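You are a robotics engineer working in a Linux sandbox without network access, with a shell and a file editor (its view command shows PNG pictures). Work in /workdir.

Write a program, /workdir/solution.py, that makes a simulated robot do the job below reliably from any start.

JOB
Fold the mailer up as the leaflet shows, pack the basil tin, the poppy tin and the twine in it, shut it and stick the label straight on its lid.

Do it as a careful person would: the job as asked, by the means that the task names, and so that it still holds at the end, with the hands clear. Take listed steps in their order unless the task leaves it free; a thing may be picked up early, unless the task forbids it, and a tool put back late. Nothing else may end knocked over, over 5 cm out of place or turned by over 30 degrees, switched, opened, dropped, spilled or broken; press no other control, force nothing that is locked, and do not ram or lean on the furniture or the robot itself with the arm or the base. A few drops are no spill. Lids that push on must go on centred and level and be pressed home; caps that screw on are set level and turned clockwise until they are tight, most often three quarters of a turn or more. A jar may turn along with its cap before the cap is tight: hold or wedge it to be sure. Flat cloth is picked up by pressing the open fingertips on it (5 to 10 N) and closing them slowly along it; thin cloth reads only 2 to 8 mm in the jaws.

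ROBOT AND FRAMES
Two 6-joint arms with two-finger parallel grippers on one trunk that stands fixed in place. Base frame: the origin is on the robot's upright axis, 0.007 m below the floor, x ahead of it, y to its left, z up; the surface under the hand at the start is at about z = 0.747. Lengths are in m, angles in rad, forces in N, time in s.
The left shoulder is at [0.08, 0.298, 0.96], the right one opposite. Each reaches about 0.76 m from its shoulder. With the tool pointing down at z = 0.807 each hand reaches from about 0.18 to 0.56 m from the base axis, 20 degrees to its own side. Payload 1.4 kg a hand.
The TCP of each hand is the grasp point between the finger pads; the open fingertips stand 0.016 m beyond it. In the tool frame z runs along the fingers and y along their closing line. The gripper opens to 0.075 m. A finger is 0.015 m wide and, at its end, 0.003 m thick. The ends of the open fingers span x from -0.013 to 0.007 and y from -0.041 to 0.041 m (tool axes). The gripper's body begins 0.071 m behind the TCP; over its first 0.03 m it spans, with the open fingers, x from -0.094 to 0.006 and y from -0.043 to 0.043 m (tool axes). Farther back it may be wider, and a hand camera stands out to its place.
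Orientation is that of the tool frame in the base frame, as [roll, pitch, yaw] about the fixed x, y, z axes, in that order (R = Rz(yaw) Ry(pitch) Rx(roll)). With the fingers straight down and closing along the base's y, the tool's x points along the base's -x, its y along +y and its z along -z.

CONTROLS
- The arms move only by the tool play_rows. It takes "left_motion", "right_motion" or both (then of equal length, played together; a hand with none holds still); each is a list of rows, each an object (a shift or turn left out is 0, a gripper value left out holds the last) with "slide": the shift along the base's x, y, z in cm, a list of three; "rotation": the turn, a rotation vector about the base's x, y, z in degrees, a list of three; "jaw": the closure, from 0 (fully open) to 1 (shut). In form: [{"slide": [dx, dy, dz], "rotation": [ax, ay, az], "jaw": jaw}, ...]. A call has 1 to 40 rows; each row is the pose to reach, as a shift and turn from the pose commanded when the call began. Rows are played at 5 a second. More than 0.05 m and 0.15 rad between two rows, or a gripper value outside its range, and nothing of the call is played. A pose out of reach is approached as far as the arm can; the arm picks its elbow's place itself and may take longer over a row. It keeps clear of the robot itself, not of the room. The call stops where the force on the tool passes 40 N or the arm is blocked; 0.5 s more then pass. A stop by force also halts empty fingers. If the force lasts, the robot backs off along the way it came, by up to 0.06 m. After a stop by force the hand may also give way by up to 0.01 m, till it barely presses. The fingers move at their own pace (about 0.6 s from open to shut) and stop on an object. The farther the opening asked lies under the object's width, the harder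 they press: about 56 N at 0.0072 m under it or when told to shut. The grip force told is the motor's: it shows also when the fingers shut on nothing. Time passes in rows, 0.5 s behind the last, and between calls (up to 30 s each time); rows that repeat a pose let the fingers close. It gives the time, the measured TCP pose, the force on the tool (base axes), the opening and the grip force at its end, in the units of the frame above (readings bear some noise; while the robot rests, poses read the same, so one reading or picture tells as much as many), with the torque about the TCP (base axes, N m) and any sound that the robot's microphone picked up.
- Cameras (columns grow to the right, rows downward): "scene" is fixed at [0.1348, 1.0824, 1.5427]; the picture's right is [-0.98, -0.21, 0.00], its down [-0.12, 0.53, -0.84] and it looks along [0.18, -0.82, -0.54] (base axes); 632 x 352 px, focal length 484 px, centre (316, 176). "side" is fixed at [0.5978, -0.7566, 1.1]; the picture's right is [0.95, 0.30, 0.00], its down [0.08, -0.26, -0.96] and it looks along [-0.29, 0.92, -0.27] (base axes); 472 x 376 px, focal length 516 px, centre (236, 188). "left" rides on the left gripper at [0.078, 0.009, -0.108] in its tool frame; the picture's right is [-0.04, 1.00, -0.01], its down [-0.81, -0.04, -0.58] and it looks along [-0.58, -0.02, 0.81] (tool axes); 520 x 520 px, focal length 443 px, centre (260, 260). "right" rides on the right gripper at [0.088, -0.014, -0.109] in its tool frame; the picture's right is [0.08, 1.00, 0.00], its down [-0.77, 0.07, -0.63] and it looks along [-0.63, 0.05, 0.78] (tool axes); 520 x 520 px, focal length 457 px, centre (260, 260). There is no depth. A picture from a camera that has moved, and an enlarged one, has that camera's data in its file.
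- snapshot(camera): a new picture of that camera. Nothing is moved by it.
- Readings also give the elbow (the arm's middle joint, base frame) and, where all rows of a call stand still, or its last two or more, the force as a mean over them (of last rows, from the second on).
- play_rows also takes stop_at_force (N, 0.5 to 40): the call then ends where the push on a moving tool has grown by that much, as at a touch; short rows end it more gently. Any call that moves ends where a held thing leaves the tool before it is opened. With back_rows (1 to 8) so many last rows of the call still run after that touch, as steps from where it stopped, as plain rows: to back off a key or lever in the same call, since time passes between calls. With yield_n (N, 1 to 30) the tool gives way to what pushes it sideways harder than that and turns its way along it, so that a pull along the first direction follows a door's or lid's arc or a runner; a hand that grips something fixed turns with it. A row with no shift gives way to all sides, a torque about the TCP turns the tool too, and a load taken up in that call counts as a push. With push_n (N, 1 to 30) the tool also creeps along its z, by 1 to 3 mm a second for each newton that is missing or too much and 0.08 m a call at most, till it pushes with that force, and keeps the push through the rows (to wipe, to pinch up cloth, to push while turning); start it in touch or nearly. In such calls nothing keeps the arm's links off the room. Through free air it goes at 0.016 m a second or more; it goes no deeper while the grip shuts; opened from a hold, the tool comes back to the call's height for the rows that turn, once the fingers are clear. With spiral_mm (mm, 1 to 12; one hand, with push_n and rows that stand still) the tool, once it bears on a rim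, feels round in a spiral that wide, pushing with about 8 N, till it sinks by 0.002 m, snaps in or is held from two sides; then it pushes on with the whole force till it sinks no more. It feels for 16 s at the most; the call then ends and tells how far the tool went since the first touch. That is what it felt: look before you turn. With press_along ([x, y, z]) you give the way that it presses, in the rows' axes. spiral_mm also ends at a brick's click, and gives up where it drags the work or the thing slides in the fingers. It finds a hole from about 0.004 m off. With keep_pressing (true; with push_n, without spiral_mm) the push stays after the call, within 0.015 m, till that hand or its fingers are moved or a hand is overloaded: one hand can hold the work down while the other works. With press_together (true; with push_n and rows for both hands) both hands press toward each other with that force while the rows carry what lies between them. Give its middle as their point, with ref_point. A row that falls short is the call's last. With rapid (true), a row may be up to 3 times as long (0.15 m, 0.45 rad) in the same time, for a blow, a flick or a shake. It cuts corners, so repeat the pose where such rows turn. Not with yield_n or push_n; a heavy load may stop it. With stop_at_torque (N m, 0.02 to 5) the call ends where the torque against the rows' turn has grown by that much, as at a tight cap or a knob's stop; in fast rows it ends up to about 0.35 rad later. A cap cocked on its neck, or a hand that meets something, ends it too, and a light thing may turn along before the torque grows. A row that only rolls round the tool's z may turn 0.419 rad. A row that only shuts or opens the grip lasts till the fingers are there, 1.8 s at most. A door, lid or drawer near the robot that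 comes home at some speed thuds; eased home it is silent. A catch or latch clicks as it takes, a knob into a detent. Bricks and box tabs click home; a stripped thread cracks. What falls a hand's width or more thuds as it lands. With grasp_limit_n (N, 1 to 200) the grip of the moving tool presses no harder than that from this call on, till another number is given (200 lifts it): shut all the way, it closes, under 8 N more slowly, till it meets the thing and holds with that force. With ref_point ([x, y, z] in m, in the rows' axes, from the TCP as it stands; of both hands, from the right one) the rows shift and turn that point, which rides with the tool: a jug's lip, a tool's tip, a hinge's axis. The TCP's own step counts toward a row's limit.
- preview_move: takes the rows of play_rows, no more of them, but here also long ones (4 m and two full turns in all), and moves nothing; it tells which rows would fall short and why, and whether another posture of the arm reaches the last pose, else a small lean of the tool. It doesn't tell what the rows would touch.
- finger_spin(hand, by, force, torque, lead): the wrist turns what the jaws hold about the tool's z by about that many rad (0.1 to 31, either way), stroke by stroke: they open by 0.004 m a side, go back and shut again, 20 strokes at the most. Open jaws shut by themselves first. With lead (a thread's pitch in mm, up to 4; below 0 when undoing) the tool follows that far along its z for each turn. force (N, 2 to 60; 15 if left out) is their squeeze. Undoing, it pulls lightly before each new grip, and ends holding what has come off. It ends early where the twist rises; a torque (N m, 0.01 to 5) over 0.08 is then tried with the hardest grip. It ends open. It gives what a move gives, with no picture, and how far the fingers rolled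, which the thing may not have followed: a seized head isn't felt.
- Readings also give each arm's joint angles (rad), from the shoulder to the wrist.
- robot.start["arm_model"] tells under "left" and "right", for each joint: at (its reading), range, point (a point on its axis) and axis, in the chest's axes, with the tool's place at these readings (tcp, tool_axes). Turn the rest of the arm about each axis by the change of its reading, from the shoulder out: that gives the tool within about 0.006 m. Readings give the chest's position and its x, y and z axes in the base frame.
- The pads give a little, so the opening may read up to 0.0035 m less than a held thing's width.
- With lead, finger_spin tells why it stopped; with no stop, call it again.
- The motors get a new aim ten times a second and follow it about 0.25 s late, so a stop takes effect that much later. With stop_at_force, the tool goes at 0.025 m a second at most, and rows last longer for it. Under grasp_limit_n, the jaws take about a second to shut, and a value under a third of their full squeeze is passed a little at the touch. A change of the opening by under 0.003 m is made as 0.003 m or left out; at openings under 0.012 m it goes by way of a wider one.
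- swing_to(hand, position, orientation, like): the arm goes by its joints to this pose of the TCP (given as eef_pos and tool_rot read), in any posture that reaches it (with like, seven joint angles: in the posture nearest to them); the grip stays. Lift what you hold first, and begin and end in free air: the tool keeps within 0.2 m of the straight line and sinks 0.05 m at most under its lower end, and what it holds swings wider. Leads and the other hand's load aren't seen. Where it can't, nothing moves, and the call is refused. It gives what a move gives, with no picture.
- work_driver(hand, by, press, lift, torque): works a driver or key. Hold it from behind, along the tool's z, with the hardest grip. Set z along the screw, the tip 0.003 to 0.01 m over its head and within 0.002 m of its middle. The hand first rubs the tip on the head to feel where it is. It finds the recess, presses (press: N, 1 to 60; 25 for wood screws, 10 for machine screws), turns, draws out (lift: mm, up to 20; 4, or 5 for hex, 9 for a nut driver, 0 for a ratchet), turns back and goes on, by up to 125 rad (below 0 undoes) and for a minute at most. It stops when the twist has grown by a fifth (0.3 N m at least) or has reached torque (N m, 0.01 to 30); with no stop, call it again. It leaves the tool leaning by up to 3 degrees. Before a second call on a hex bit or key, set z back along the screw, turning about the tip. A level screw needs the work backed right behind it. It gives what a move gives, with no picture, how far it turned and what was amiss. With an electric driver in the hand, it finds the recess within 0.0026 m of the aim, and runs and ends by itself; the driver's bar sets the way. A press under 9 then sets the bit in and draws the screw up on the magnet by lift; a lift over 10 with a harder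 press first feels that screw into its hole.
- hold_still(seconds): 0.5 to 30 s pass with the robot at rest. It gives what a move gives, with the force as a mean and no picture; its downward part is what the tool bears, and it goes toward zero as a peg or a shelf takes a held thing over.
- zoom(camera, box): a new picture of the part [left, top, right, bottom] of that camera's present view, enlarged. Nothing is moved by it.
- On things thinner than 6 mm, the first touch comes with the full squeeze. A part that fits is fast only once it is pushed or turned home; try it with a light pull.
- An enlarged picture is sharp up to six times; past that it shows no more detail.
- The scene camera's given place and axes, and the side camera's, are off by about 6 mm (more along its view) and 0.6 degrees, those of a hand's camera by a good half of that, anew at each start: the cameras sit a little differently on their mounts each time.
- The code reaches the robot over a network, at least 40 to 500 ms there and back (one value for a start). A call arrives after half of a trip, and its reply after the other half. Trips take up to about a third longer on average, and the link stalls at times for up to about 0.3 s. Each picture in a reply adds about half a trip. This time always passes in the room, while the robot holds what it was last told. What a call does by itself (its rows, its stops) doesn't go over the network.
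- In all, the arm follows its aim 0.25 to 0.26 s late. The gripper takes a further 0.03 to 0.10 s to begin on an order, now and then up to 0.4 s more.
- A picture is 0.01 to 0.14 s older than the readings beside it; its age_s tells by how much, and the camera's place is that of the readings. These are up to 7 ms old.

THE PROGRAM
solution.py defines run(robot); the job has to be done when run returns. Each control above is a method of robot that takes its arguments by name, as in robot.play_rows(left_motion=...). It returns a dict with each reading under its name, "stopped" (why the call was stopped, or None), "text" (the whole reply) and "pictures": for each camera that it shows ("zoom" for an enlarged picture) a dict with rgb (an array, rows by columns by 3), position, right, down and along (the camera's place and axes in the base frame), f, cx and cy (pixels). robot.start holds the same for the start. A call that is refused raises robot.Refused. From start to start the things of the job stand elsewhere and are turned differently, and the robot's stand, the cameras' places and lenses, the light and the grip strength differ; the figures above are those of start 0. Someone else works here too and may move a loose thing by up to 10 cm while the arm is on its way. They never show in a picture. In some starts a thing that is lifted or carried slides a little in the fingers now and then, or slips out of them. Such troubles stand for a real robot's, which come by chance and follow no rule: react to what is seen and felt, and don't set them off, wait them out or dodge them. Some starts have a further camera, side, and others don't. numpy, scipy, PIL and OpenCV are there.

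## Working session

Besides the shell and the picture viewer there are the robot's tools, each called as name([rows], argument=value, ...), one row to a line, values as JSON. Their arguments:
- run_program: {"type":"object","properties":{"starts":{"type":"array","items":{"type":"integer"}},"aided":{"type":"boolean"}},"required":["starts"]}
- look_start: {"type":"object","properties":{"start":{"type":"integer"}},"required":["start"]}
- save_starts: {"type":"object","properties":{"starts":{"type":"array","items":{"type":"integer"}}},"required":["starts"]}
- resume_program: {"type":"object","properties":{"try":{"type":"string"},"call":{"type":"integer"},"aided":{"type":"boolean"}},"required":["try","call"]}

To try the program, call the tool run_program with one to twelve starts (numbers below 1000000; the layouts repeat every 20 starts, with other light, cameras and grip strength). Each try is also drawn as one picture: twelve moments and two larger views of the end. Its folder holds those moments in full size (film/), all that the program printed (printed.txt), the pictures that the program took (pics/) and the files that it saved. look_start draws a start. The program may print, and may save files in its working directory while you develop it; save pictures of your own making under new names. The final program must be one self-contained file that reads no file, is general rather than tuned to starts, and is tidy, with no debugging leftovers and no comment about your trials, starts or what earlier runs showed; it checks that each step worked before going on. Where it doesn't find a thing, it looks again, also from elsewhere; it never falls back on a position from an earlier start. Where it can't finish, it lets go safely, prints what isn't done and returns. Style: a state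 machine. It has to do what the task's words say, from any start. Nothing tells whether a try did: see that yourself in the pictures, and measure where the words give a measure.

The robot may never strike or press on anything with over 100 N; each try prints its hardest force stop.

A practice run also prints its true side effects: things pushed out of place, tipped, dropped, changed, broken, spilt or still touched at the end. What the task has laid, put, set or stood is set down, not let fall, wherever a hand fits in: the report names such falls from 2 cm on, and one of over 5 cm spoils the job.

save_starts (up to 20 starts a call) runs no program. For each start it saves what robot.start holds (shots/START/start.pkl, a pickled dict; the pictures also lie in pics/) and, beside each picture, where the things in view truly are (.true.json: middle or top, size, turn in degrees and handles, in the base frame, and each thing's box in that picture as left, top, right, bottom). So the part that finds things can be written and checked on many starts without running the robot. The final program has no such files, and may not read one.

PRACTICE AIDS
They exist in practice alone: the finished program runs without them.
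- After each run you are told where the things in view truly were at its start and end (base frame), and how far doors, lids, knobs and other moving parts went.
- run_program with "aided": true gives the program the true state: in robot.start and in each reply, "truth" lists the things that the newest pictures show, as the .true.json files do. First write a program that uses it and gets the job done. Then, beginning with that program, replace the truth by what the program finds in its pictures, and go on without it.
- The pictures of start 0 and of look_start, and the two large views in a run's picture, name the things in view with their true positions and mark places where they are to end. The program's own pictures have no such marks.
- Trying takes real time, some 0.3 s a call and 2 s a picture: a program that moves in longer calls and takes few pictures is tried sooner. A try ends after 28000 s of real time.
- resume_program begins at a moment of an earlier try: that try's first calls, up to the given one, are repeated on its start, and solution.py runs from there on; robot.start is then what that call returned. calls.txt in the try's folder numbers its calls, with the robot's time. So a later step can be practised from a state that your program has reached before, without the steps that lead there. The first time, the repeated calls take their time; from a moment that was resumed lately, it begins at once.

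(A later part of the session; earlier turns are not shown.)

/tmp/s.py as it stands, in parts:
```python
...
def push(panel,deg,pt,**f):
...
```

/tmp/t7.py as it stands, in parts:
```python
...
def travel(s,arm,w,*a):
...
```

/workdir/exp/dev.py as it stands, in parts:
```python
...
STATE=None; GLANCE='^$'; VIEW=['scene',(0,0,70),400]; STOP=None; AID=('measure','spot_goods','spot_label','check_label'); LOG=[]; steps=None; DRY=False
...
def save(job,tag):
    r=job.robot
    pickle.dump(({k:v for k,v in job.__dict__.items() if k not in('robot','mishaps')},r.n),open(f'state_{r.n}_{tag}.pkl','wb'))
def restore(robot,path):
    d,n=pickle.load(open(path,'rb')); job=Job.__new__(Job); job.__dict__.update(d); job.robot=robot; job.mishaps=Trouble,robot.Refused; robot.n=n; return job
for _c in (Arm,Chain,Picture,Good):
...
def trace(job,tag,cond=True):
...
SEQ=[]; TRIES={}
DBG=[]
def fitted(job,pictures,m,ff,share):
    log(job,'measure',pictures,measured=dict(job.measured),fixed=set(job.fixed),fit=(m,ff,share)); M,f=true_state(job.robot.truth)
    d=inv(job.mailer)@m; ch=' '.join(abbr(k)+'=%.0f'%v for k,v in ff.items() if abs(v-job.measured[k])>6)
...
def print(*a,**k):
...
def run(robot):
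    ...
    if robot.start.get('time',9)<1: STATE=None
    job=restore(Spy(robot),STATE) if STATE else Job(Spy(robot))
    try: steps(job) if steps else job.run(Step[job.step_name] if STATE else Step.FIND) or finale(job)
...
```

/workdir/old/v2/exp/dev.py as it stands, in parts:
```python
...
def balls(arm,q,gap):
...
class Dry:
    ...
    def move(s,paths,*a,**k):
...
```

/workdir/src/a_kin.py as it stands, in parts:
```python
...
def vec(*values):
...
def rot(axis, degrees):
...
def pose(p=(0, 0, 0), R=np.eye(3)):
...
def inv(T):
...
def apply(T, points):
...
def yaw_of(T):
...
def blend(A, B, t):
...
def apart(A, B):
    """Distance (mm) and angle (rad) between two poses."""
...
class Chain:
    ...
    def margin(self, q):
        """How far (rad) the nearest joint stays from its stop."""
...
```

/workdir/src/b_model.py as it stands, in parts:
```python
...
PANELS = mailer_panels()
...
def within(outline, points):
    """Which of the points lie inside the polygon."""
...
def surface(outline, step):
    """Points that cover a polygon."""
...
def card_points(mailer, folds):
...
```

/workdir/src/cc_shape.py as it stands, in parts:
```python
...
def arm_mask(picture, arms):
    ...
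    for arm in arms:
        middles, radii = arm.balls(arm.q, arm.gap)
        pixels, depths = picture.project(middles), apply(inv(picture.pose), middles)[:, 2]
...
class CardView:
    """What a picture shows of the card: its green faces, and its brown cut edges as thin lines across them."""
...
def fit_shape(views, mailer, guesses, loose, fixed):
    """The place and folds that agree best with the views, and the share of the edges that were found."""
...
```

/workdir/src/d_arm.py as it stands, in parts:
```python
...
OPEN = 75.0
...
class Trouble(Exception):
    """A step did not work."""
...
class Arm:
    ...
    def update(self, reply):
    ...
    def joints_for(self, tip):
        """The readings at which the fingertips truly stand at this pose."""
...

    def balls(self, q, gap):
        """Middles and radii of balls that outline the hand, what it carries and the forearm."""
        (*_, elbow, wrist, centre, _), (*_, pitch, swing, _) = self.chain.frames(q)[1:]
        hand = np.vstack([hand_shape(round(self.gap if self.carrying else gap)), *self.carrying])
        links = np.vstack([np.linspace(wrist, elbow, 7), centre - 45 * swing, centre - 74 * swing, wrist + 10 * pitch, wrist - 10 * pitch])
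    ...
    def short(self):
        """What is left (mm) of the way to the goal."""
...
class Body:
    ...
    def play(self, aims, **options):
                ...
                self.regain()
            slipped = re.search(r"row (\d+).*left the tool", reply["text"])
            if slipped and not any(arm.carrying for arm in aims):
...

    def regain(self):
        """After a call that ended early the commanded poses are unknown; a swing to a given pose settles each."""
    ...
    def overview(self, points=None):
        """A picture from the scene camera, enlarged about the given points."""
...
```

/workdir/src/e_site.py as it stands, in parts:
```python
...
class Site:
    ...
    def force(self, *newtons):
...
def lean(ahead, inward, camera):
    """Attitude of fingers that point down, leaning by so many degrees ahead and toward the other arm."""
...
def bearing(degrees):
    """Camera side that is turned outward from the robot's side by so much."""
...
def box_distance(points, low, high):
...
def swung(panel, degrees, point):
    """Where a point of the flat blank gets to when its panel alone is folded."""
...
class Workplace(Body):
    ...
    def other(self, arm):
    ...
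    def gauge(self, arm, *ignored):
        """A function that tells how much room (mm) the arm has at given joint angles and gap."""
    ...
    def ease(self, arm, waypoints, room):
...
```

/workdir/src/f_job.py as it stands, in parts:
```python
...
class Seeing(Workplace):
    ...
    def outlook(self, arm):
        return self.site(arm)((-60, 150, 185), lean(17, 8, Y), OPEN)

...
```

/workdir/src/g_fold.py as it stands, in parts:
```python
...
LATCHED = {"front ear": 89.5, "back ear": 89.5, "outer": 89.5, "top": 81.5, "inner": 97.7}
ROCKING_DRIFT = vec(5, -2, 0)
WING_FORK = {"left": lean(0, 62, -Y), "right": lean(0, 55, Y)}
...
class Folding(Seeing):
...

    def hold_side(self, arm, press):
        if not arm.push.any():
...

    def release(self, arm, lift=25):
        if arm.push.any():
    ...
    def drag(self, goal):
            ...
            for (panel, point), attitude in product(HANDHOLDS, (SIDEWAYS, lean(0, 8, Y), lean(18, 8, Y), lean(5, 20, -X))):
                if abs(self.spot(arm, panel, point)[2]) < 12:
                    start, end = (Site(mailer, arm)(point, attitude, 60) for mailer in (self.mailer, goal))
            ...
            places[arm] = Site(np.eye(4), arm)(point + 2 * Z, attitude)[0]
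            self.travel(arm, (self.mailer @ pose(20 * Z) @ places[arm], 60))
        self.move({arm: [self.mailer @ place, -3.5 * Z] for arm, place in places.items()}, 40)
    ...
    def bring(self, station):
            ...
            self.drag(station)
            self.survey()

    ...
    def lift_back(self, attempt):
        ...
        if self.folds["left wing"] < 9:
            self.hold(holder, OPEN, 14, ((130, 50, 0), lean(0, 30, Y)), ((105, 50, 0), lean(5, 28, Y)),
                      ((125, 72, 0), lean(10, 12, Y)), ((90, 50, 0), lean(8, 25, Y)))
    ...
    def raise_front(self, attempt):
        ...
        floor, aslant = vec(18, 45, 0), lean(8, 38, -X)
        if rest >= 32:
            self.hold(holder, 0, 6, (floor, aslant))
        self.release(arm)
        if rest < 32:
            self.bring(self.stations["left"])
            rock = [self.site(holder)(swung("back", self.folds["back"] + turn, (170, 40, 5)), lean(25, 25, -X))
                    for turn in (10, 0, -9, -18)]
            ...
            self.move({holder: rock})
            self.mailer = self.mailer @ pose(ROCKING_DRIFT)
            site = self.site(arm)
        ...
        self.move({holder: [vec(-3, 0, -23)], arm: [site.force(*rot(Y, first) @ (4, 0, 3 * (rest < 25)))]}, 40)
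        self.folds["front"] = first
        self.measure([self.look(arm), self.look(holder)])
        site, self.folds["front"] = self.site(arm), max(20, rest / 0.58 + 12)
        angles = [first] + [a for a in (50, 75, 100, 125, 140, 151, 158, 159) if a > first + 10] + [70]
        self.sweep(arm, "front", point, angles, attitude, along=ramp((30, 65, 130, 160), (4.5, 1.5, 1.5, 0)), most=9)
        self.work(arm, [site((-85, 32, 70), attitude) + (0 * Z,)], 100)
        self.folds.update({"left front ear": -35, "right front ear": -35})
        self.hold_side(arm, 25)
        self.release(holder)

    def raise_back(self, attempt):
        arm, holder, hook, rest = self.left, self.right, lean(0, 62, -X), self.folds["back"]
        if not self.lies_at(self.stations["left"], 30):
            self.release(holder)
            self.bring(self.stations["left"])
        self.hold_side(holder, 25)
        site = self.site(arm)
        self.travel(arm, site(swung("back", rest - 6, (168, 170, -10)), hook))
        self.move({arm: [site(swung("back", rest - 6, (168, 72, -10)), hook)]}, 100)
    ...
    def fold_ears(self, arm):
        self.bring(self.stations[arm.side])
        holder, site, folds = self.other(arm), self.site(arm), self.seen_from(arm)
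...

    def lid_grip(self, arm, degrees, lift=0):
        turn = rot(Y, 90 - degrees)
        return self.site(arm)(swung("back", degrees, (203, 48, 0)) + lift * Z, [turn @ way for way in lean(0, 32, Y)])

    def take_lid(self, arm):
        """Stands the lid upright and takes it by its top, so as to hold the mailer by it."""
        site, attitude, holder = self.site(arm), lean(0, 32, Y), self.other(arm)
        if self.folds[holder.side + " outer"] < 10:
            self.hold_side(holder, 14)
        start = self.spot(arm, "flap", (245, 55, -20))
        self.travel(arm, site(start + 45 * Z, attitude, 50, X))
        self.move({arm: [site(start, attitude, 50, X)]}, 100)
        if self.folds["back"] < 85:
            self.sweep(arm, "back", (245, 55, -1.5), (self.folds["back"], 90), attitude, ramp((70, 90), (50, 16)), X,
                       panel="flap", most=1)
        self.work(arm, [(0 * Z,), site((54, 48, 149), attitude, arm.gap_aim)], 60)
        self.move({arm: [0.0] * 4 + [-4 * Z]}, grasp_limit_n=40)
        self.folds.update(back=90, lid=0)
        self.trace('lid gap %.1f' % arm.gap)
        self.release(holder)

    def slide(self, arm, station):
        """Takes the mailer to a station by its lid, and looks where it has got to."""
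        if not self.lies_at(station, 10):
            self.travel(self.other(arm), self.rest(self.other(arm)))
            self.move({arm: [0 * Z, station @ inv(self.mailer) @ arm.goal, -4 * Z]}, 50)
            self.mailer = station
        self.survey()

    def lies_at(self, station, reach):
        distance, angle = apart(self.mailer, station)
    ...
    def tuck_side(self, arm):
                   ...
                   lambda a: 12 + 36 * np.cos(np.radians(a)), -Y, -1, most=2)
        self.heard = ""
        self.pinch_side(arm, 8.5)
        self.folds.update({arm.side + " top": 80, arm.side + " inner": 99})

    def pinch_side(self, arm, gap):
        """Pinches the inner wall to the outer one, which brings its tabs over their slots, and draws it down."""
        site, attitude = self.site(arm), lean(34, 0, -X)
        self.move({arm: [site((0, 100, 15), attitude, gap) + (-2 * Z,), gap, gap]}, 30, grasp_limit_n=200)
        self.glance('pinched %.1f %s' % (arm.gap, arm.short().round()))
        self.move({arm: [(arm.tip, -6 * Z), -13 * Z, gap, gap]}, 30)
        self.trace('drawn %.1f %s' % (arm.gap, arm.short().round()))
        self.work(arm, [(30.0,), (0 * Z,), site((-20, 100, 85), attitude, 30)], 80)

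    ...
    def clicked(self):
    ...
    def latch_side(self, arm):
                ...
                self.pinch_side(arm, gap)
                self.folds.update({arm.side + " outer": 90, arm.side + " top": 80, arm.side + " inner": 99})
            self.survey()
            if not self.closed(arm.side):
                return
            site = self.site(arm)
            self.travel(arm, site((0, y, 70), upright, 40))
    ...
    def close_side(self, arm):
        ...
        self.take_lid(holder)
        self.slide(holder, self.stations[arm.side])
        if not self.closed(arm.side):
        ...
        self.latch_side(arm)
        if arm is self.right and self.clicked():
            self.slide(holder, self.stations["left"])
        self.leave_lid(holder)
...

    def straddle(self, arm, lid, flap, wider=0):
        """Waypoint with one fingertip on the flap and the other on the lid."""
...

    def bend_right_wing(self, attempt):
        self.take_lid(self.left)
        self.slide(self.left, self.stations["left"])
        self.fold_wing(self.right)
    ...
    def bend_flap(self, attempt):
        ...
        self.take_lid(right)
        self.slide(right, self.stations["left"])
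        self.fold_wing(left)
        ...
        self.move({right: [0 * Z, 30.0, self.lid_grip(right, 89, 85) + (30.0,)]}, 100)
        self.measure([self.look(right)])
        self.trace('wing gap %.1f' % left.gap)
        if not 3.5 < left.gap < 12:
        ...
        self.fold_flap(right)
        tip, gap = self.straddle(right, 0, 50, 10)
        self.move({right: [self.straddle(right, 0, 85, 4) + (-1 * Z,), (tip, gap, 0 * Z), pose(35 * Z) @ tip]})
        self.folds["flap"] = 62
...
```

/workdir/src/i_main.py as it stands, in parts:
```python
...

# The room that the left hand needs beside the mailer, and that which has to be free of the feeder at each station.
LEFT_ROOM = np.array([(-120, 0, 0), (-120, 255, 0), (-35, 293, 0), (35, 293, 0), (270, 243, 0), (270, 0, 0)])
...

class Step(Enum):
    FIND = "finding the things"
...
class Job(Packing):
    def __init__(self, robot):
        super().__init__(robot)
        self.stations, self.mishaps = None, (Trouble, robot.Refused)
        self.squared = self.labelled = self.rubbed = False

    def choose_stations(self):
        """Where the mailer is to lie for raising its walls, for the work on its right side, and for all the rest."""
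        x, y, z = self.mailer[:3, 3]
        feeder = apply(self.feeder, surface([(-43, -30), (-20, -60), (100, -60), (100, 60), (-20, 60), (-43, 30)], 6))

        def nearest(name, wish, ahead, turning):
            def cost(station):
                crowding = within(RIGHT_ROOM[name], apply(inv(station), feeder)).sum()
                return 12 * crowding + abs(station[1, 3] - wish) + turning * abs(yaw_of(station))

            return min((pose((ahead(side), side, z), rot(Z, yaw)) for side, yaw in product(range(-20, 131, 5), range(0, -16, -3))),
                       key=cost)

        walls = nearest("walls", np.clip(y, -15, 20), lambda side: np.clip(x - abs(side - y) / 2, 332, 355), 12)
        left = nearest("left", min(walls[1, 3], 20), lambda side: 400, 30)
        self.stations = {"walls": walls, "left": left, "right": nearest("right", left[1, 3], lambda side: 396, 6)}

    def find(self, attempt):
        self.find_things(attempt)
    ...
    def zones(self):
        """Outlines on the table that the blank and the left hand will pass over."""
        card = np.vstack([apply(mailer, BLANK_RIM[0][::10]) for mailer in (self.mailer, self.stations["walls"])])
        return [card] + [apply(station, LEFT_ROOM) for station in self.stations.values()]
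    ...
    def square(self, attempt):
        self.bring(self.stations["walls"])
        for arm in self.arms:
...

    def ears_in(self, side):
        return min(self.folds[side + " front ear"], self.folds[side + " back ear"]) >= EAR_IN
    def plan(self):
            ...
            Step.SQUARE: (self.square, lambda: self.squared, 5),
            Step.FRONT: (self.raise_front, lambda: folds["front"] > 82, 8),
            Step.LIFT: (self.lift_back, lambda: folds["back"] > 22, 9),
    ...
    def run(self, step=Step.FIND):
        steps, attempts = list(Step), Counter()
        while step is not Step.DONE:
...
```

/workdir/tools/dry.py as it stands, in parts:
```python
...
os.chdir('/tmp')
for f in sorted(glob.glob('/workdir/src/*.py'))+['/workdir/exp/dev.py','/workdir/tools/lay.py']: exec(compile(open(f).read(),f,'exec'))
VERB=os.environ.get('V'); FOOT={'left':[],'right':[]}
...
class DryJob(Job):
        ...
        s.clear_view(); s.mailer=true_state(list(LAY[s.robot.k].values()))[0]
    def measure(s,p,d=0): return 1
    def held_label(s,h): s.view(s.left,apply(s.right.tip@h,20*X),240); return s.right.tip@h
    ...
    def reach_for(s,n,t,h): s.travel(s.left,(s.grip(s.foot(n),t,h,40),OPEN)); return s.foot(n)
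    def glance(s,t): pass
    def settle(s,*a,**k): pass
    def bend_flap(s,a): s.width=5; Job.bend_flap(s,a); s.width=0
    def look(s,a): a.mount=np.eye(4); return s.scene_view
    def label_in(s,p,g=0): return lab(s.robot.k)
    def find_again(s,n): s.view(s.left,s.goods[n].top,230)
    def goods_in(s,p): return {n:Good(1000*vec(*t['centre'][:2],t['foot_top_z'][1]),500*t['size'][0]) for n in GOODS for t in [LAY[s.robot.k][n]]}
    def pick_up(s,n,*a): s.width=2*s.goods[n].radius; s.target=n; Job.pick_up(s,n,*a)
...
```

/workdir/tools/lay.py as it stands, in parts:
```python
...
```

View /workdir/v/a.png

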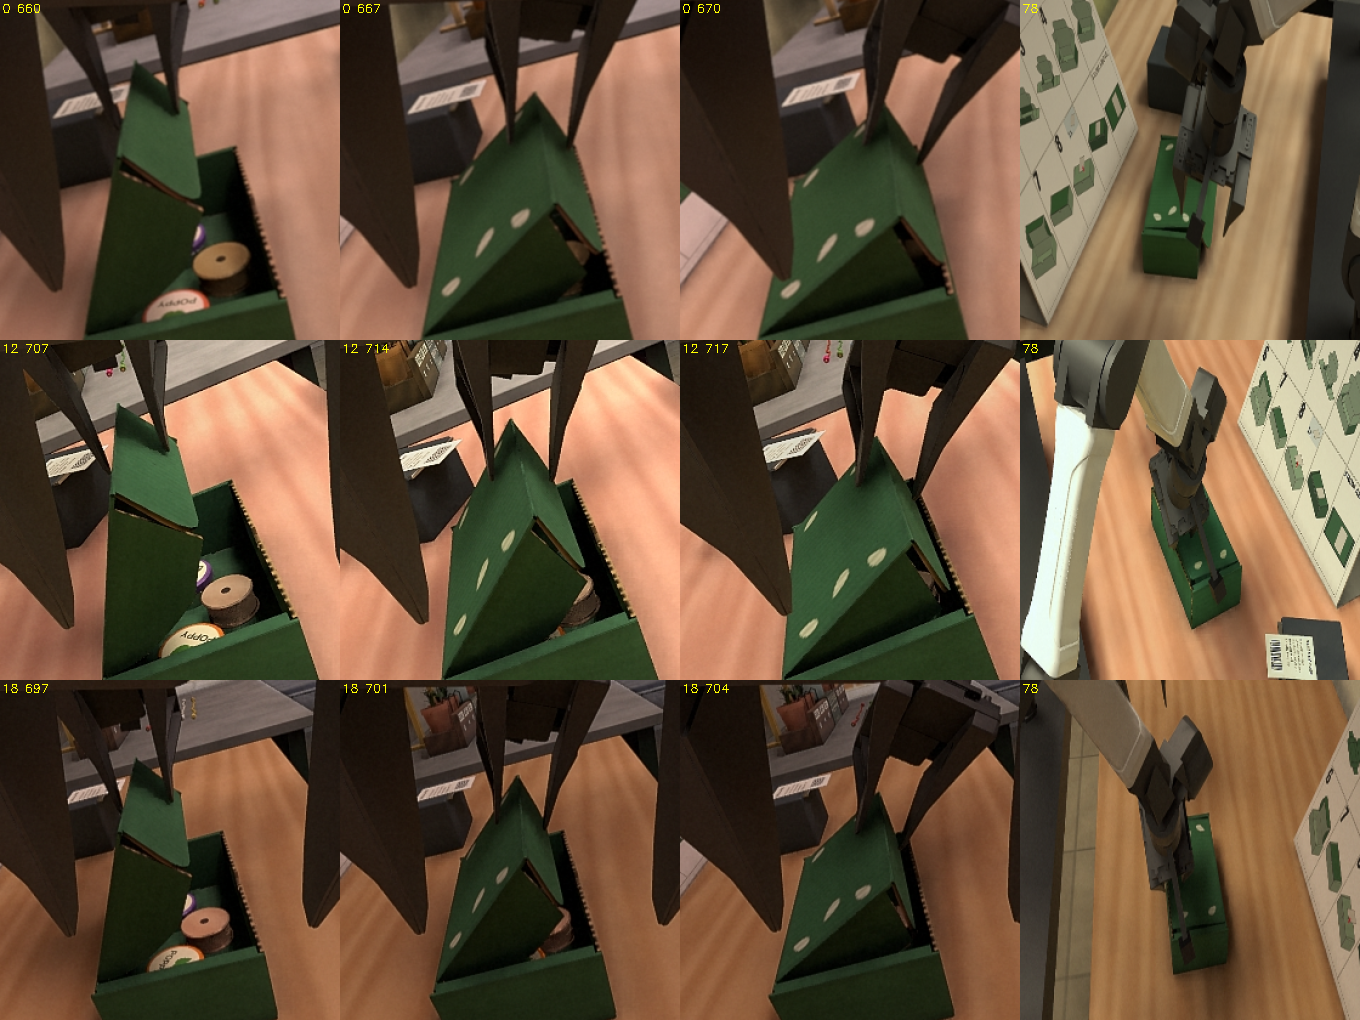

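```bash
cd /workdir && cp -r src old/v3 && cat tools/ed.py && cat > /tmp/e.py <<'E'
exec(open('tools/ed.py').read())
ed('d','''    def balls(self, q, gap):''','''    def balls(self, q, gap, laden=True):''',
'''else gap)), *self.carrying])''','''else gap)), *self.carrying * laden])''',
('''            slipped = re.search(''','''    def regain'''),'''            passing = re.search(r"row (\\d+)[^:\\n]*: the (arm would meet|held thing left)", reply["text"])
            dropped = "left the tool" in reply["text"] and any(arm.carrying for arm in aims)
            if passing and not dropped and len(rows) > 2:
                steps = rows[int(passing[1]) + 1:] or rows[-1:]
            elif (dropped or reply["stopped"] and not passing
                  or ended and any(apart(arm.read, chunk[-1][arm][0])[0] > 35 and not arm.push.any() for arm in aims)):
                for arm in aims:
                    arm.goal, arm.push, arm.turned = arm.tip, np.zeros(3), None
                    arm.carrying = [] if dropped else arm.carrying
                raise Trouble(f"a move ended early: {reply['stopped'] or 'out of reach'}")

''')
ed('src/cc_shape.py','arm.balls(arm.q, arm.gap)','arm.balls(arm.q, arm.gap, laden=False)')
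ed('f','''((-60, 150, 185), lean(17, 8, Y), OPEN)''','''((-60, 160, 190), lean(17, 4, Y), OPEN)''',
('''    def measure(''','''    def label_in'''),'''    def unsettled(self):
        """The folds that were worked on since they were last measured, and so may have come out any way."""
        return [name for name in PANELS if self.folds[name] != self.measured[name]]

    def measure(self, pictures, loose=()):
        """Fits the mailer's place and folds to the pictures, and gives the share of its edges that were found."""
        loose = [name for name in loose if name not in self.fixed]
        guesses = [self.folds] + [self.measured] * (self.measured != self.folds)
        guesses += [{**self.folds, **sprung} for sprung in SPRUNG_OPEN if set(sprung) <= set(loose)]
        views = [CardView(picture, self.arms) for picture in pictures]
        mailer, folds, share = fit_shape(views, self.mailer, guesses, loose, self.fixed)
        self.fitted(pictures, mailer, folds, share, loose)
        if share > 0.4:
            self.mailer, self.measured = mailer, dict(folds)
            self.folds.update(folds)
        return share

    def survey(self):
        """Measures the mailer, if need be more than once; hands that hold nothing go where they see it well."""
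        share, loose = 1, self.unsettled()
        for _ in range(4):
            expected, doubting = self.mailer, share < 0.55
            for arm in sorted(self.arms, key=lambda arm: -self.ease(arm, [self.outlook(arm)], self.gauge(arm))):
                if not arm.push.any() and not arm.carrying:
                    self.travel(arm, self.outlook(arm))
            pictures = [self.look(arm) for arm in self.arms]
            if doubting:
                pictures.append(self.overview(card_points(self.mailer, self.folds)[:, None] + np.outer((-100, 100), X + Y)))
            share = self.measure(pictures, PANELS if doubting else loose)
            if share > (0.4 if doubting else 0.55) and apart(expected, self.mailer)[0] < 25:
                return
        raise Trouble("the mailer can't be made out")

''')
ed('g','ROCKING_DRIFT = vec(5, -2, 0)','ROCKING_DRIFT = pose((6, -3, 0), rot(Z, 3))',
('''    def hold_side''','''    def release'''),'',
'''                if abs(self.spot(arm, panel, point)[2]) < 12:''','''                if abs(self.spot(arm, panel, point, floor=0)[2]) < 15:''',
'''            self.travel(arm, (self.mailer @ pose(20 * Z) @ places[arm], 60))''','''            self.travel(arm, self.site(arm)(self.spot(arm, "floor", point) + 20 * Z, attitude, 60))''',
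'self.hold(holder, OPEN, 14, ((130','self.hold(holder, OPEN, 22, ((130',
'''            self.bring(self.stations["left"])
            rock =''','''            rock =''',
'''        if rest >= 32:
            self.hold(holder, 0, 6, (floor, aslant))
        self.release(arm)
        if rest < 32:
''','''        self.bring(self.stations["front"])
        if rest >= 32:
            self.hold(holder, 0, 6, (floor, aslant))
        else:
''',
'self.mailer @ pose(ROCKING_DRIFT)','self.mailer @ ROCKING_DRIFT',
'''        self.folds["front"] = first
        self.measure([self.look(arm), self.look(holder)])
        site, self.folds["front"] = self.site(arm), max(20, rest / 0.58 + 12)''','''        self.folds["front"] = max(20, rest / 0.58 + 12)''',
'151, 158, 159)','151, 158, 159, 160)',
'''        self.folds.update({"left front ear": -35, "right front ear": -35})
        self.hold_side(arm, 25)
''','''        self.folds.update({"floor": 0.1, "front": 88, "left front ear": -35, "right front ear": -35})
''',
'''        arm, holder, hook, rest = self.left, self.right, lean(0, 62, -X), self.folds["back"]
        if not self.lies_at(self.stations["left"], 30):
            self.release(holder)
            self.bring(self.stations["left"])
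        self.hold_side(holder, 25)
        site = self.site(arm)
''','''        self.bring(self.stations["back"])
        arm, holder, hook, rest = self.left, self.right, lean(0, 62, -X), self.folds["back"]
        self.hold(holder, OPEN, 25, ((0, 188, 0), lean(0, 40, Y)))
        site = self.site(arm)
''',
('''    def lid_grip''','''    def lies_at'''),'''    def lid_grip(self, arm, degrees, lift=0):
        turn = rot(Y, 90 - degrees)
        return self.site(arm)(swung("back", degrees, (203 + lift, 48, 0)), [turn @ way for way in lean(0, 32, Y)])

    def take_lid(self, arm):
        """Takes the lid by its top and stands it upright, so as to hold the mailer by it."""
        rest = self.folds["back"] + 0.6 * self.folds["lid"]
        self.travel(arm, (self.lid_grip(arm, rest, 85)[0], 60))
        self.move({arm: [self.lid_grip(arm, rest)[0]]}, 100)
        self.settle(arm, tolerance=2.5, tries=1)
        self.move({arm: [0.0] * 4 + [-4 * Z, self.lid_grip(arm, 90)]}, grasp_limit_n=40)
        self.folds.update(back=90, lid=0)
        self.trace('lid gap %.1f' % arm.gap)
        if arm.gap < 1.2:
            raise Trouble("the fingers missed the lid")

    def slide(self, arm, station):
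        """Takes the mailer to a station by its lid, and looks where it has got to."""
        for _ in range(3):
            if not self.lies_at(station, 10):
                self.travel(self.other(arm), self.rest(self.other(arm)))
                self.move({arm: [0 * Z, station @ inv(self.mailer) @ arm.goal, -4 * Z]}, 50)
                self.mailer = station
            self.survey()
            if self.lies_at(station, 12):
                return

''',
'''        self.heard = ""
        self.pinch_side(arm, 8.5)
        self.folds.update({arm.side + " top": 80, arm.side + " inner": 99})
''','''        self.pinch_side(arm, 8.5)
''',
'''        site, attitude = self.site(arm), lean(34, 0, -X)
''','''        site, attitude = self.site(arm), lean(34, 0, -X)
        self.folds.update({arm.side + " outer": 90, arm.side + " top": 80, arm.side + " inner": 99})
''',
'''[(arm.tip, -6 * Z), -13 * Z, gap, gap]''','''[(arm.tip, -6 * Z), -12 * Z, gap, gap]''',
'''[(30.0,), (0 * Z,), site((-20''','''[(-5 * Z,), (30.0,), (0 * Z,), site((-20''',
'''                self.folds.update({arm.side + " outer": 90, arm.side + " top": 80, arm.side + " inner": 99})
            self.survey()''','''            self.survey()''',
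'''        if not self.closed(arm.side):
            (self.stand''','''        if not self.closed(arm.side):
            self.heard = ""
            (self.stand''',
'''        if arm is self.right and self.clicked():
            self.slide(holder, self.stations["left"])''','''        if "right inner" in self.fixed:
            self.slide(holder, self.stations["box"])''',
'self.slide(self.left, self.stations["left"])','self.slide(self.left, self.stations["box"])',
'self.slide(right, self.stations["left"])','self.slide(right, self.stations["box"])',
'''        self.measure([self.look(right)])
''','',
)
ed('i',('''# The room that the left''','''class Step'''),'''# The room that the left hand needs beside the mailer.
LEFT_ROOM = np.array([(-120, 0, 0), (-120, 255, 0), (-35, 293, 0), (35, 293, 0), (270, 243, 0), (270, 0, 0)])
# Where the mailer is to lie for each part of the work: how far ahead, the turns that will do with the best one first,
# and the right border of the room that has to be free of the feeder.
STATIONS = {"flat": (320, (5, 2, 8, 0), [(68, -268), (68, -170), (225, -155), (280, -95), (280, 0)]),
            "front": (395, (3, 0, -3, -6), [(68, -268), (68, -165), (110, -160), (175, -150), (235, -95), (235, 0)]),
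            "back": (336, (6, 4), [(40, -372), (40, -285), (72, -275), (72, -170), (225, -155), (225, 0)]),
            "right": (398, (0, -3, -6, -9, -12), [(92, -378), (92, -245), (142, -245), (142, 0)]),
            "left": (404, (0, 3), [(70, -250), (70, -165), (130, -160), (130, 0)]),
            "box": (400, (0,), [(85, -190), (85, 0)])}


''',
('''    def choose_stations''','''    def find('''),'''    def choose_stations(self):
        """Puts each station as near to the table's middle as the feeder allows."""
        _, y, z = self.mailer[:3, 3]
        feeder = apply(self.feeder, surface([(-43, -30), (-20, -60), (100, -60), (100, 60), (-20, 60), (-43, 30)], 6))

        def nearest(ahead, turns, border):
            def cost(station):
                crowding = within([(-130, 0), (-130, border[0][1]), *border], apply(inv(station), feeder)).sum()
                return 12 * crowding + abs(station[1, 3] - np.clip(y, -15, 10)) + 6 * abs(yaw_of(station) - turns[0])

            return min((pose((ahead, side, z), rot(Z, yaw)) for side, yaw in product(range(-15, 191, 5), turns)), key=cost)

        self.stations = {name: nearest(*needs) for name, needs in STATIONS.items()}

''','self.stations["walls"])])','self.stations["flat"])])','self.bring(self.stations["walls"])','self.bring(self.stations["flat"])')
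ed('exp/dev.py','def fitted(job,pictures,m,ff,share):','def fitted(job,pictures,m,ff,share,loose):','fixed=set(job.fixed),','fixed=set(job.fixed),loose=loose,')
E
python3 /tmp/e.py; cat > /tmp/a.py <<'E'
__name__='x'
exec(open('/workdir/tools/dry.py').read())
j=DryJob(Fake(3)); j.width=0; j.bad={}; j.target=None; j.step_name='x'; SEQ[:]=['-']; j.find_mailer()
for y in(-15,50,110):
  j.mailer=pose((400,y,j.mailer[2,3])); j.folds.update({f'{s} {p}':v for s in('left','right') for p,v in LATCHED.items()},back=90,front=89,flap=110); j.folds['left wing']=j.folds['right wing']=92
  L,R=j.arms
  for name,pt,att in(('hook',(62,25,1),lean(0,62,-X)),('a',(58,-15,1),lean(-35,35,Y)),('b',(58,-5,1),lean(-35,42,Y)),('c',(60,-15,1),lean(-20,55,X)),('d',(62,-15,1),lean(-25,45,bearing(60)))):
    T=j.site(L)(pt,att)[0]; q=L.joints_for(T); p,r=L.balls(q,0); out=[]
    for lid in(0,30,60,85):
        j.folds['lid']=lid; c=cKDTree(card_points(j.mailer,j.folds)); Tr,g=j.straddle(R,lid,118); b,rb=R.balls(R.joints_for(Tr),g)
        out.append('%.0f/%.0f/%.2f'%((c.query(p)[0]-r)[p[:,2]>j.table+25].min(),(cdist(p,b)-r[:,None]-rb).min(),R.chain.margin(R.joints_for(Tr))))
    print(y,name,'margin %.2f'%L.chain.margin(q),'ah %.0f'%(p[:,0]+1.15*r-.56*(p[:,2]-j.table)).max(),'z %.0f'%((p[:,2]-r)[r>0].min()-j.table),*out,R.joints_for(j.straddle(R,0,118)[0]).round(2))
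E
python3 /tmp/a.py
```

```text
def ed(f,*pairs):
    p='/workdir/'+(f if '/' in f else [x for x in __import__('glob').glob('src/%s_*.py'%f,root_dir='/workdir')][0]); s=open(p).read()
    for a,b in zip(pairs[::2],pairs[1::2]):
        if isinstance(a,tuple):
            i=s.index(a[0]); j=s.index(a[1],i+1) if a[1] else len(s); s=s[:i]+b+s[j:]
        else:
            assert s.count(a)==1,(s.count(a),a); s=s.replace(a,b)
    open(p,'w').write(s)
-15 hook margin 0.52 ah 548 z 7 1/116/0.24 1/121/1.00 1/122/0.47 1/109/0.82 [ 0.4  0.9  1.   1.3 -0.8 -1.1]
-15 a margin -0.15 ah 544 z 32 -10/-2/0.24 -9/23/1.00 1/51/0.47 1/56/0.82 [ 0.4  0.9  1.   1.3 -0.8 -1.1]
-15 b margin -0.15 ah 561 z 19 -9/15/0.24 -5/44/1.00 2/70/0.47 2/74/0.82 [ 0.4  0.9  1.   1.3 -0.8 -1.1]
-15 c margin -0.64 ah 562 z 18 -31/72/0.24 -31/70/1.00 -19/62/0.47 -11/54/0.82 [ 0.4  0.9  1.   1.3 -0.8 -1.1]
-15 d margin -0.15 ah 575 z 35 -3/29/0.24 -3/71/1.00 -3/87/0.47 -3/91/0.82 [ 0.4  0.9  1.   1.3 -0.8 -1.1]
50 hook margin 0.47 ah 560 z 7 1/116/0.25 1/121/1.07 1/122/0.66 1/109/0.97 [ 0.5  1.   0.8  1.3 -0.8 -0.9]
50 a margin -0.15 ah 567 z 32 -10/2/0.25 1/37/1.07 2/64/0.66 2/69/0.97 [ 0.5  1.   0.8  1.3 -0.8 -0.9]
50 b margin -0.15 ah 582 z 19 -5/20/0.25 1/55/1.07 2/82/0.66 2/83/0.97 [ 0.5  1.   0.8  1.3 -0.8 -0.9]
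50 c margin -0.89 ah 562 z 18 -31/72/0.25 -31/70/1.07 -19/62/0.66 -11/54/0.97 [ 0.5  1.   0.8  1.3 -0.8 -0.9]
50 d margin 0.23 ah 589 z 34 -6/31/0.25 -6/73/1.07 -6/90/0.66 -6/95/0.97 [ 0.5  1.   0.8  1.3 -0.8 -0.9]
110 hook margin 0.45 ah 573 z 7 1/119/-0.15 1/121/1.13 1/122/0.87 1/109/1.17 [ 0.6  1.3  0.2  1.4 -0.8 -0.8]
110 a margin -0.22 ah 584 z 32 -4/10/-0.15 2/32/1.13 2/59/0.87 2/56/1.17 [ 0.6  1.3  0.2  1.4 -0.8 -0.8]
110 b margin -0.20 ah 595 z 19 3/31/-0.15 3/54/1.13 3/75/0.87 3/72/1.17 [ 0.6  1.3  0.2  1.4 -0.8 -0.8]
110 c margin -1.01 ah 562 z 18 -31/74/-0.15 -31/70/1.13 -19/62/0.87 -11/54/1.17 [ 0.6  1.3  0.2  1.4 -0.8 -0.8]
110 d margin 0.27 ah 595 z 34 -6/41/-0.15 -6/61/1.13 -6/90/0.87 -6/95/1.17 [ 0.6  1.3  0.2  1.4 -0.8 -0.8]
```

```bash
cd /workdir && cat > /tmp/e.py <<'E'
exec(open('tools/ed.py').read())
ed('g',('''    def straddle''','''    def bend_right_wing'''),'''    def straddle(self, arm, lid, flap, wider=0, y=-15):
        """Waypoint with one fingertip on the flap and the other on the lid."""
        turn = rot(Y, 22 - lid)
        front = self.spot(arm, "flap", (248, y, -3), lid=lid, flap=flap)
        gap = (self.spot(arm, "lid", (213, y, -3), lid=lid) - front) @ rot(Y, -lid) @ X / np.cos(np.radians(22))
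        attitude = [rot(Y, np.interp(lid, (0, 63, 70, 78), (22, -41, -43, -8))) @ way for way in lean(0, 40, Y)]
        return self.site(arm)(front + gap * turn @ X, attitude, gap + wider, X)

    def shut_lid(self, attempt):
        """Pinches the flap toward the lid and lowers both, while the other hand stands behind the mailer as a stop."""
        arm, stop, first, rest = self.right, self.left, max(0, self.folds["lid"]), min(80, self.folds["flap"])

        def step(lid, flap=118):
            along = np.interp(lid, (20, 62), (5, 4.2 + attempt / 2)) * np.interp(flap, (rest, 112), (0, 1))
            across = (CREASE["lid"] * np.interp(lid, (first, first / 0.58 + 12), (0, 1)) - 22 * along) / 80
            return self.straddle(arm, lid, flap) + self.site(arm).force(*rot(Y, -lid) @ (-across, 0, -along))

        behind = [self.site(stop)(point, lean(0, 57, -X)) for point in ((85, 60, 40), (72, 34, 8), (62, 32, 1))]
        self.travel(stop, behind[0])
        self.move({stop: behind[1:]})
        self.settle(stop, tolerance=2, tries=1)
        self.move({stop: [-6 * Z]})
        tip, gap = self.straddle(arm, first, rest - 8, 10)
        self.travel(arm, (pose(self.site(arm).force(*rot(Y, -first) @ (0, 0, 32))[0]) @ tip, gap))
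        self.move({arm: [tip]})
        self.work(arm, [step(first, flap) for flap in (rest + 5, 90, 102)] + [step(first + 3, 110), step(first + 6, 116)])
        for lid in [a for a in (25, 45) if a > first + 15] + [62, 70]:
            self.work(arm, [step(lid - 5), step(lid)])
            self.glance('lid %d %s' % (lid, arm.short().round()))
        for lid, press, wider in (73, 3.5, 0), (78, 4.5, 0), (86, 6, 20), (90, 12, 20):
            self.work(arm, [self.straddle(arm, lid, 118, wider) + (-press * Z,)] * 2, 50)
            self.glance('lid %d %s' % (lid, arm.short().round()))
        self.folds.update(lid=91, flap=89)
        self.release(arm, 40)
        self.move({stop: [0 * Z, behind[1], behind[0]]})

''','self.straddle(right, 0, 50, 10)','self.straddle(right, 0, 50, 10, 25)','self.straddle(right, 0, 85, 4)','self.straddle(right, 0, 85, 4, 25)')
ed('i','"box": (400,','"box": (385,',
'''lambda: folds["front"] > 82, 8)''','''self.front_up, 6)''',
'''    def ears_in''','''    def front_up(self):
        """Whether the front wall has been folded so far over that it stands upright, which bends its ears outward."""
        ears = (self.folds["left front ear"] + self.folds["right front ear"]) / 2
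        return self.folds["front"] > 80 and (ears < -24 or self.attempts[Step.FRONT] > 3)

    def ears_in''',
'''        self.stations, self.mishaps = None, (Trouble, robot.Refused)''','''        self.stations, self.attempts, self.mishaps = None, Counter(), (Trouble, robot.Refused)''',
'steps, attempts = list(Step), Counter()','steps, attempts = list(Step), self.attempts')
ed('g','along=ramp((30, 65, 130, 160), (4.5, 1.5, 1.5, 0)), most=9)','along=ramp((30, 65, 130, 160), (4.5, 1.5, 1.5, 0)), most=10)',
'[first] + [a for a in (50, 75, 100, 125, 140, 151, 158, 159, 160) if a > first + 10] + [70]','[first] + [a for a in (50, 75, 100, 125, 140, 151, 158, 160, 161 + attempt) if a > first + 10] + [70]')
ed('exp/dev.py',"not in('robot','mishaps')","not in('robot','mishaps','attempts')",'robot.n=n;','robot.n=n; job.attempts=Counter();',
"    job=restore(","    if isinstance(STATE,dict): STATE=STATE[min(STATE,key=lambda t:abs(t-robot.start['time']))]\n    job=restore(")
ed('tools/dry.py',"    def glance(s,t): pass","""    def glance(s,t): pass
    def drag(s,g):
        m=s.mailer; Job.drag(s,g); v=min(box_distance(apply(inv(s.feeder),card_points(blend(m,g,t),s.folds)),(-20,-61,-99),(101,61,2)).min() for t in np.linspace(.2,1,6))
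        if v<15: s.bad.setdefault(s.step_name+'/drag',[]).append({'card':v})
    def hold(s,arm,gap,press,*o):
        v=max(s.ease(arm,[s.site(arm)(*x,gap)],s.gauge(arm,'card')) for x in o); Job.hold(s,arm,gap,press,*o)
        if v<8: s.bad.setdefault(s.step_name+'/hold',[]).append({'ease':v})""")
E
python3 /tmp/e.py; sed -i 's/cut -c1-220/cut -c1-260/' dryall; ./dryall
```

```text
Trouble in closing the left side: the fingers missed the lid
Not done: closing the left side
0 320,10,5 395,10,0 336,10,6 398,55,-6 404,30,0 385,10,0 b[525 370] t[420 400] LEFT_SIDEr~16 CLEAR2 LIFT2 LEFT_SIDE4
1 320,10,5 395,90,3 336,25,4 398,95,-12 404,75,0 385,10,0 b[560 400] t[455 430] p[350 430] LEFT_EARSl~8 LEFT_SIDEr~18 CLEAR3 LIFT2 LEFT_SIDE4
2 320,-15,5 395,0,3 336,90,6 398,115,0 404,-15,0 385,-15,0 p[525 430] t[420 460] b[490 520] LEFT_SIDEr~16 CLEAR3 LIFT2 LEFT_SIDE4
3 320,-15,5 395,-15,3 336,-15,6 398,-15,0 404,-15,0 385,-15,0 b[490 310] p[385 340] t[560 370] LEFT_SIDEr~11 CLEAR3 LIFT2 LEFT_SIDE4
4 320,10,5 395,10,3 336,10,6 398,10,0 404,10,0 385,10,0 b[525 340] LEFT_SIDEr~13 LIFT2 LEFT_SIDE4
5 320,-15,5 395,-15,3 336,-15,6 398,15,-6 404,-15,0 385,-15,0 b[455 340] p[350 340] LEFT_SIDEr~14 CLEAR2 LIFT2 LEFT_SIDE4
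6 320,30,5 395,75,3 336,10,6 398,10,0 404,10,0 385,10,0 t[420 430] LEFT_SIDEr~13 LIFT2 LEFT_SIDE4
7 320,-15,5 395,-15,3 336,-15,6 398,-15,0 404,-15,0 385,-15,0 b[490 310] p[385 340] t[560 370] LEFT_SIDEr~12 CLEAR3 LIFT2 LEFT_SIDE4
8 320,35,5 395,50,3 336,145,6 398,160,0 404,35,0 385,10,0 b[455 490] p[560 490] t[350 490] LEFT_SIDEr~15 CLEAR3 LIFT2 LEFT_SIDE4
9 320,25,5 395,50,-6 336,30,6 398,140,-9 404,120,0 385,55,0 b[490 460] p[420 520] LEFT_EARSl~17 LEFT_SIDEr~21 CLEAR2 LIFT2 LEFT_SIDE4
10 320,10,5 395,35,3 336,15,6 398,45,-12 404,25,0 385,10,0 t[455 370] p[560 370] b[350 370] LEFT_SIDEr~14 CLEAR3 LIFT2 LEFT_SIDE4
11 320,-15,5 395,-15,3 336,-15,6 398,-15,0 404,-15,0 385,-15,0 p[490 310] b[385 340] LEFT_SIDEr~12 CLEAR2 LIFT2 LEFT_SIDE4
12 320,-15,5 395,-15,-3 336,-15,6 398,70,-6 404,20,0 385,-15,0 b[560 370] p[455 400] LEFT_SIDEr~14 CLEAR2 LIFT2 LEFT_SIDE4
13 320,-15,5 395,-15,3 336,-15,6 398,-15,0 404,-15,0 385,-15,0 b[490 310] p[385 340] t[560 370] LEFT_SIDEr~12 CLEAR3 LIFT2 LEFT_SIDE4
14 320,10,5 395,10,3 336,10,6 398,85,-3 404,10,0 385,10,0 b[525 400] p[420 430] t[490 490] LEFT_SIDEr~13 CLEAR3 LIFT2 LEFT_SIDE4
15 320,35,5 395,50,0 336,35,6 398,150,-6 404,85,0 385,10,0 b[525 460] t[420 490] p[490 550] LEFT_EARSl~10 LEFT_SIDEr~18 CLEAR3 LIFT2 LEFT_SIDE4
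16 320,70,5 395,185,3 336,75,4 398,190,-12 404,170,0 385,105,0 b[455 520] t[350 520] p[560 520] LEFT_EARSl~26 LEFT_SIDEr~26 CLEAR3 LIFT2 LEFT_SIDE4
     LIFT/hold ease=3
17 320,-10,5 395,-10,3 336,-10,6 398,45,-3 404,-10,0 385,-10,0 b[525 370] p[350 370] t[455 430] LEFT_SIDEr~15 CLEAR3 LIFT2 LEFT_SIDE4
     SQUARE/drag card=13
18 320,-5,5 395,-5,3 336,-5,6 398,-5,-3 404,-5,0 385,-5,0 p[525 310] t[420 340] b[490 400] LEFT_SIDEr~15 CLEAR3 LIFT2 LEFT_SIDE4
19 320,-15,5 395,-15,3 336,20,6 398,30,0 404,-15,0 385,-15,0 p[525 340] b[420 370] t[490 430] LEFT_SIDEr~14 CLEAR3 LIFT2 LEFT_SIDE4
     BACK/release r:feeder=-6
```

```bash
cd /workdir && cat > /tmp/e.py <<'E'
exec(open('tools/ed.py').read())
ed('g','''    def lid_grip(self, arm, degrees, lift=0):
        turn = rot(Y, 90 - degrees)''','''    def lid_grip(self, arm, degrees, lift=0, following=1.0):
        turn = rot(Y, following * (90 - degrees))''',
'(self.lid_grip(arm, rest, 85)[0], 60)','(self.lid_grip(arm, rest, 80, 0)[0], 64)','[self.lid_grip(arm, rest)[0]]','[self.lid_grip(arm, rest, 0, 0.4)[0]]',
'''[0.0] * 4 + [-4 * Z, self.lid_grip(arm, 90)]''','''[24.0, self.lid_grip(arm, rest / 2 + 45, 0, 0.6), 0.0, 0.0, self.lid_grip(arm, 90), -4 * Z]''',
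'''        self.bring(self.stations[arm.side])''','''        self.bring(self.stations[arm.side + " ears"])''',
'self.slide(holder, self.stations[arm.side])','self.slide(holder, self.stations[arm.side + " side"])')
ed('i',('# Where the mailer is to lie for','class Step'),'''# Where the mailer is to lie for each part of the work: how far ahead, at how far left of its middle; the turns that
# will do, the best one first; and the right border of the room that has to be free of the feeder.
STATIONS = {"flat": (320, 0, (5, 2, 8, 0), [(68, -268), (68, -170), (225, -155), (280, -95), (280, 0)]),
            "front": (386, 0, (3, 0, -3, -6, -9), [(68, -268), (68, -165), (110, -160), (175, -150), (235, -95), (235, 0)]),
            "back": (336, 0, (6, 4), [(45, -380), (45, -285), (72, -275), (72, -170), (225, -155), (225, 0)]),
            "right ears": (368, -130, (0, -3, -6, -9, -12), [(92, -378), (92, -245), (142, -245), (142, 0)]),
            "left ears": (368, 130, (0, 3, -3), [(70, -268), (70, -165), (130, -160), (130, 0)]),
            "left side": (404, 100, (0, -3, -6, -9), [(70, -240), (70, -165), (110, -160), (110, 0)]),
            "right side": (400, -100, (0, -3, -6, -9, -12), [(92, -378), (92, -160), (110, -160), (110, 0)]),
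            "box": (385, 0, (0,), [(85, -190), (85, 0)])}


''','''        def nearest(ahead, turns, border):''','''        def nearest(ahead, left, turns, border):''',
'''            return min((pose((ahead, side, z), rot(Z, yaw)) for side, yaw in product(range(-15, 191, 5), turns)), key=cost)''',
'''            return min((pose((ahead + left * np.sin(np.radians(yaw)), side, z), rot(Z, yaw))
                        for side, yaw in product(range(-15, 221, 5), turns)), key=cost)''')
ed('tools/dry.py',"    def glance(s,t): pass","    def glance(s,t): pass\n    def take_lid(s,a): w=s.width; s.width=2.5; Job.take_lid(s,a); s.width=w")
E
python3 /tmp/e.py; ./dryall
```

```text
The label lies 0 mm and 0 degrees from its place.
0 320,10,5 386,10,0 336,10,6 368,45,0 368,10,0 404,20,0 420,10,-12 385,10,0 b[455 370] t[560 370] LEFT_SIDEr~3 RIGHT_SIDEl~6 CLEAR2 LIFT2
1 320,10,5 386,25,-6 336,25,4 388,110,-9 361,10,-3 388,10,-9 400,205,0 385,10,0 b[525 520] p[420 550] CLEAR2 LIFT2
2 320,-15,5 386,0,3 336,100,6 368,115,0 368,5,0 404,-15,0 400,115,0 385,-15,0 p[525 430] t[420 460] b[490 520] FLAPr~3 CLEAR3 LIFT2
3 320,-15,5 386,-15,3 336,-15,6 368,-15,0 368,-15,0 404,-15,0 400,-15,0 385,-15,0 b[490 310] p[385 340] t[560 370] CLEAR3 LIFT2
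4 320,10,5 386,10,3 336,10,6 368,10,0 368,10,0 404,10,0 400,10,0 385,10,0 b[525 340] LIFT2
5 320,-15,5 386,-15,3 336,-15,6 368,0,0 368,-15,0 404,-15,0 415,-15,-9 385,-15,0 b[455 340] p[350 340] RIGHT_SIDEl~3 CLEAR2 LIFT2
6 320,30,5 386,65,3 336,10,6 368,10,0 368,10,0 404,10,0 400,10,0 385,10,0 t[420 430] LIFT2
7 320,-15,5 386,-15,3 336,-15,6 368,-15,0 368,-15,0 404,-15,0 400,-15,0 385,-15,0 b[490 310] p[385 340] t[560 370] CLEAR3 LIFT2
8 320,35,5 386,50,3 336,155,6 368,160,0 368,50,0 404,25,0 400,160,0 385,10,0 b[455 490] p[560 490] t[350 490] LEFT_EARSl~3 CLEAR3 LIFT2
9 320,25,5 386,45,-3 336,30,6 381,135,-6 368,40,0 393,50,-6 420,135,-12 385,55,0 b[490 460] p[420 520] RIGHT_SIDEl~6 SHUTr~3 CLEAR2 LIFT2
10 320,10,5 386,30,3 336,15,6 388,45,-9 368,20,0 404,15,0 400,160,0 385,10,0 t[455 490] p[560 490] b[350 490] CLEAR3 LIFT2
11 320,-15,5 386,-15,3 336,-15,6 368,-15,0 368,-15,0 404,-15,0 400,-15,0 385,-15,0 p[490 310] b[385 340] t[455 310] CLEAR2 LIFT2 TWINE2
12 320,-15,5 386,-15,0 336,-15,6 368,55,0 368,-15,0 398,-15,-3 420,-10,-12 385,-15,0 b[490 370] p[385 400] t[455 310] RIGHT_SIDEl~5 CLEAR2 LIFT2 TWINE2
13 320,-15,5 386,-15,3 336,-15,6 368,-15,0 368,-15,0 404,-15,0 400,-15,0 385,-15,0 b[490 310] p[385 340] t[560 370] CLEAR3 LIFT2
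14 320,10,5 386,10,3 336,10,6 368,70,0 368,10,0 404,10,0 410,10,-6 385,10,0 b[560 370] p[455 400] t[350 400] CLEAR3 LIFT2
15 320,35,5 386,40,3 336,35,6 368,135,0 368,40,0 398,45,-3 415,65,-9 385,10,0 b[455 460] t[560 460] p[350 490] CLEAR3 LIFT2
16 320,70,5 386,95,-6 336,75,4 388,185,-9 361,90,-3 388,95,-9 420,220,-12 385,105,0 b[560 520] t[455 550] p[350 550] LEFT_EARSl~15 RIGHT_SIDEl~9 FLAPr~4 SHUTr~7 CLEAR3 LIFT2
     LIFT/hold ease=3
17 320,-10,5 386,-10,3 336,-10,6 368,25,0 368,-10,0 404,-10,0 405,0,-3 385,-10,0 b[560 340] p[455 370] t[350 370] CLEAR3 LIFT2
     SQUARE/drag card=13
18 320,-5,5 386,-5,3 336,-5,6 368,-5,0 368,-5,0 404,-5,0 410,-5,-6 385,-5,0 p[525 310] t[420 340] b[490 400] CLEAR3 LIFT2
19 320,-15,5 386,-15,3 336,30,6 368,30,0 368,-15,0 404,-15,0 400,30,0 385,-15,0 p[560 340] b[455 370] t[350 370] CLEAR3 LIFT2
```

```bash
cd /workdir && sed -i 's/"right side": (400, -100, (0, -3, -6, -9, -12)/"right side": (398, -100, (0, -3, -6, -9, -12, -15)/' src/i_main.py && python3 tools/htest.py 074_start12 074_start18 | awk 'NR%3==1' && python3 tools/dry.py 1 10 | grep -v lies; ./mk "STATE={1314:'/workdir/runs/074_start0/state_653_SHUT.pkl',1356:'/workdir/runs/074_start0/state_683_SHUT.pkl',1497:'/workdir/runs/074_start12/state_730_LABEL.pkl'}; GLANCE='FRONT front 16|SHUT lid (25|45|62|70|78)|BACK back 143'; TRIES={'SHUT':2,'LEFT_SIDE':3,'RIGHT_SIDE':3,'BACK':3,'LABEL':2}"
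```

```text
12 751 exp-true [-3.2 -4.3  2.4] -0.4 | fit (array([-0.3,  1. ,  3.9]), array([ 0.1, -1.6, -0.3])) 0.83
12 790 exp-true [-3.7 -5.9  4.2] -0.6 | fit (array([0.1, 1.6, 4.9]), array([-0.7, -1.4, -0.6])) 0.86
12 827 exp-true [-2.8 -2.6  3. ] -0.3 | fit (array([-0.8,  1. ,  4.7]), array([-0. , -1.8, -0.2])) 0.85
18 740 exp-true [-2.1 -5.6  3.9] -0.0 | fit (array([0. , 1.4, 4.9]), array([-0. , -1.7, -0.1])) 0.84
18 775 exp-true [-3.8 -4.6  5.6] 1.8 | fit (array([-0.5,  1.2,  5.8]), array([-0.9, -1.4, -0.2])) 0.85
18 812 exp-true [-2.3 -4.9  4.9] 0.4 | fit (array([-1.9,  0.6,  5.6]), array([-0.5, -1.2, -0.6])) 0.84
1 320,10,5 386,25,-6 336,25,4 388,110,-9 361,10,-3 388,10,-9 423,105,-15 385,10,0 b[490 430] p[350 430] RIGHT_SIDEl~7 CLEAR2 LIFT2
10 320,10,5 386,30,3 336,15,6 388,45,-9 368,20,0 404,15,0 423,60,-15 385,10,0 t[455 400] p[560 370] b[350 370] RIGHT_SIDEl~5 CLEAR3 LIFT2
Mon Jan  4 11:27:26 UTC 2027
```

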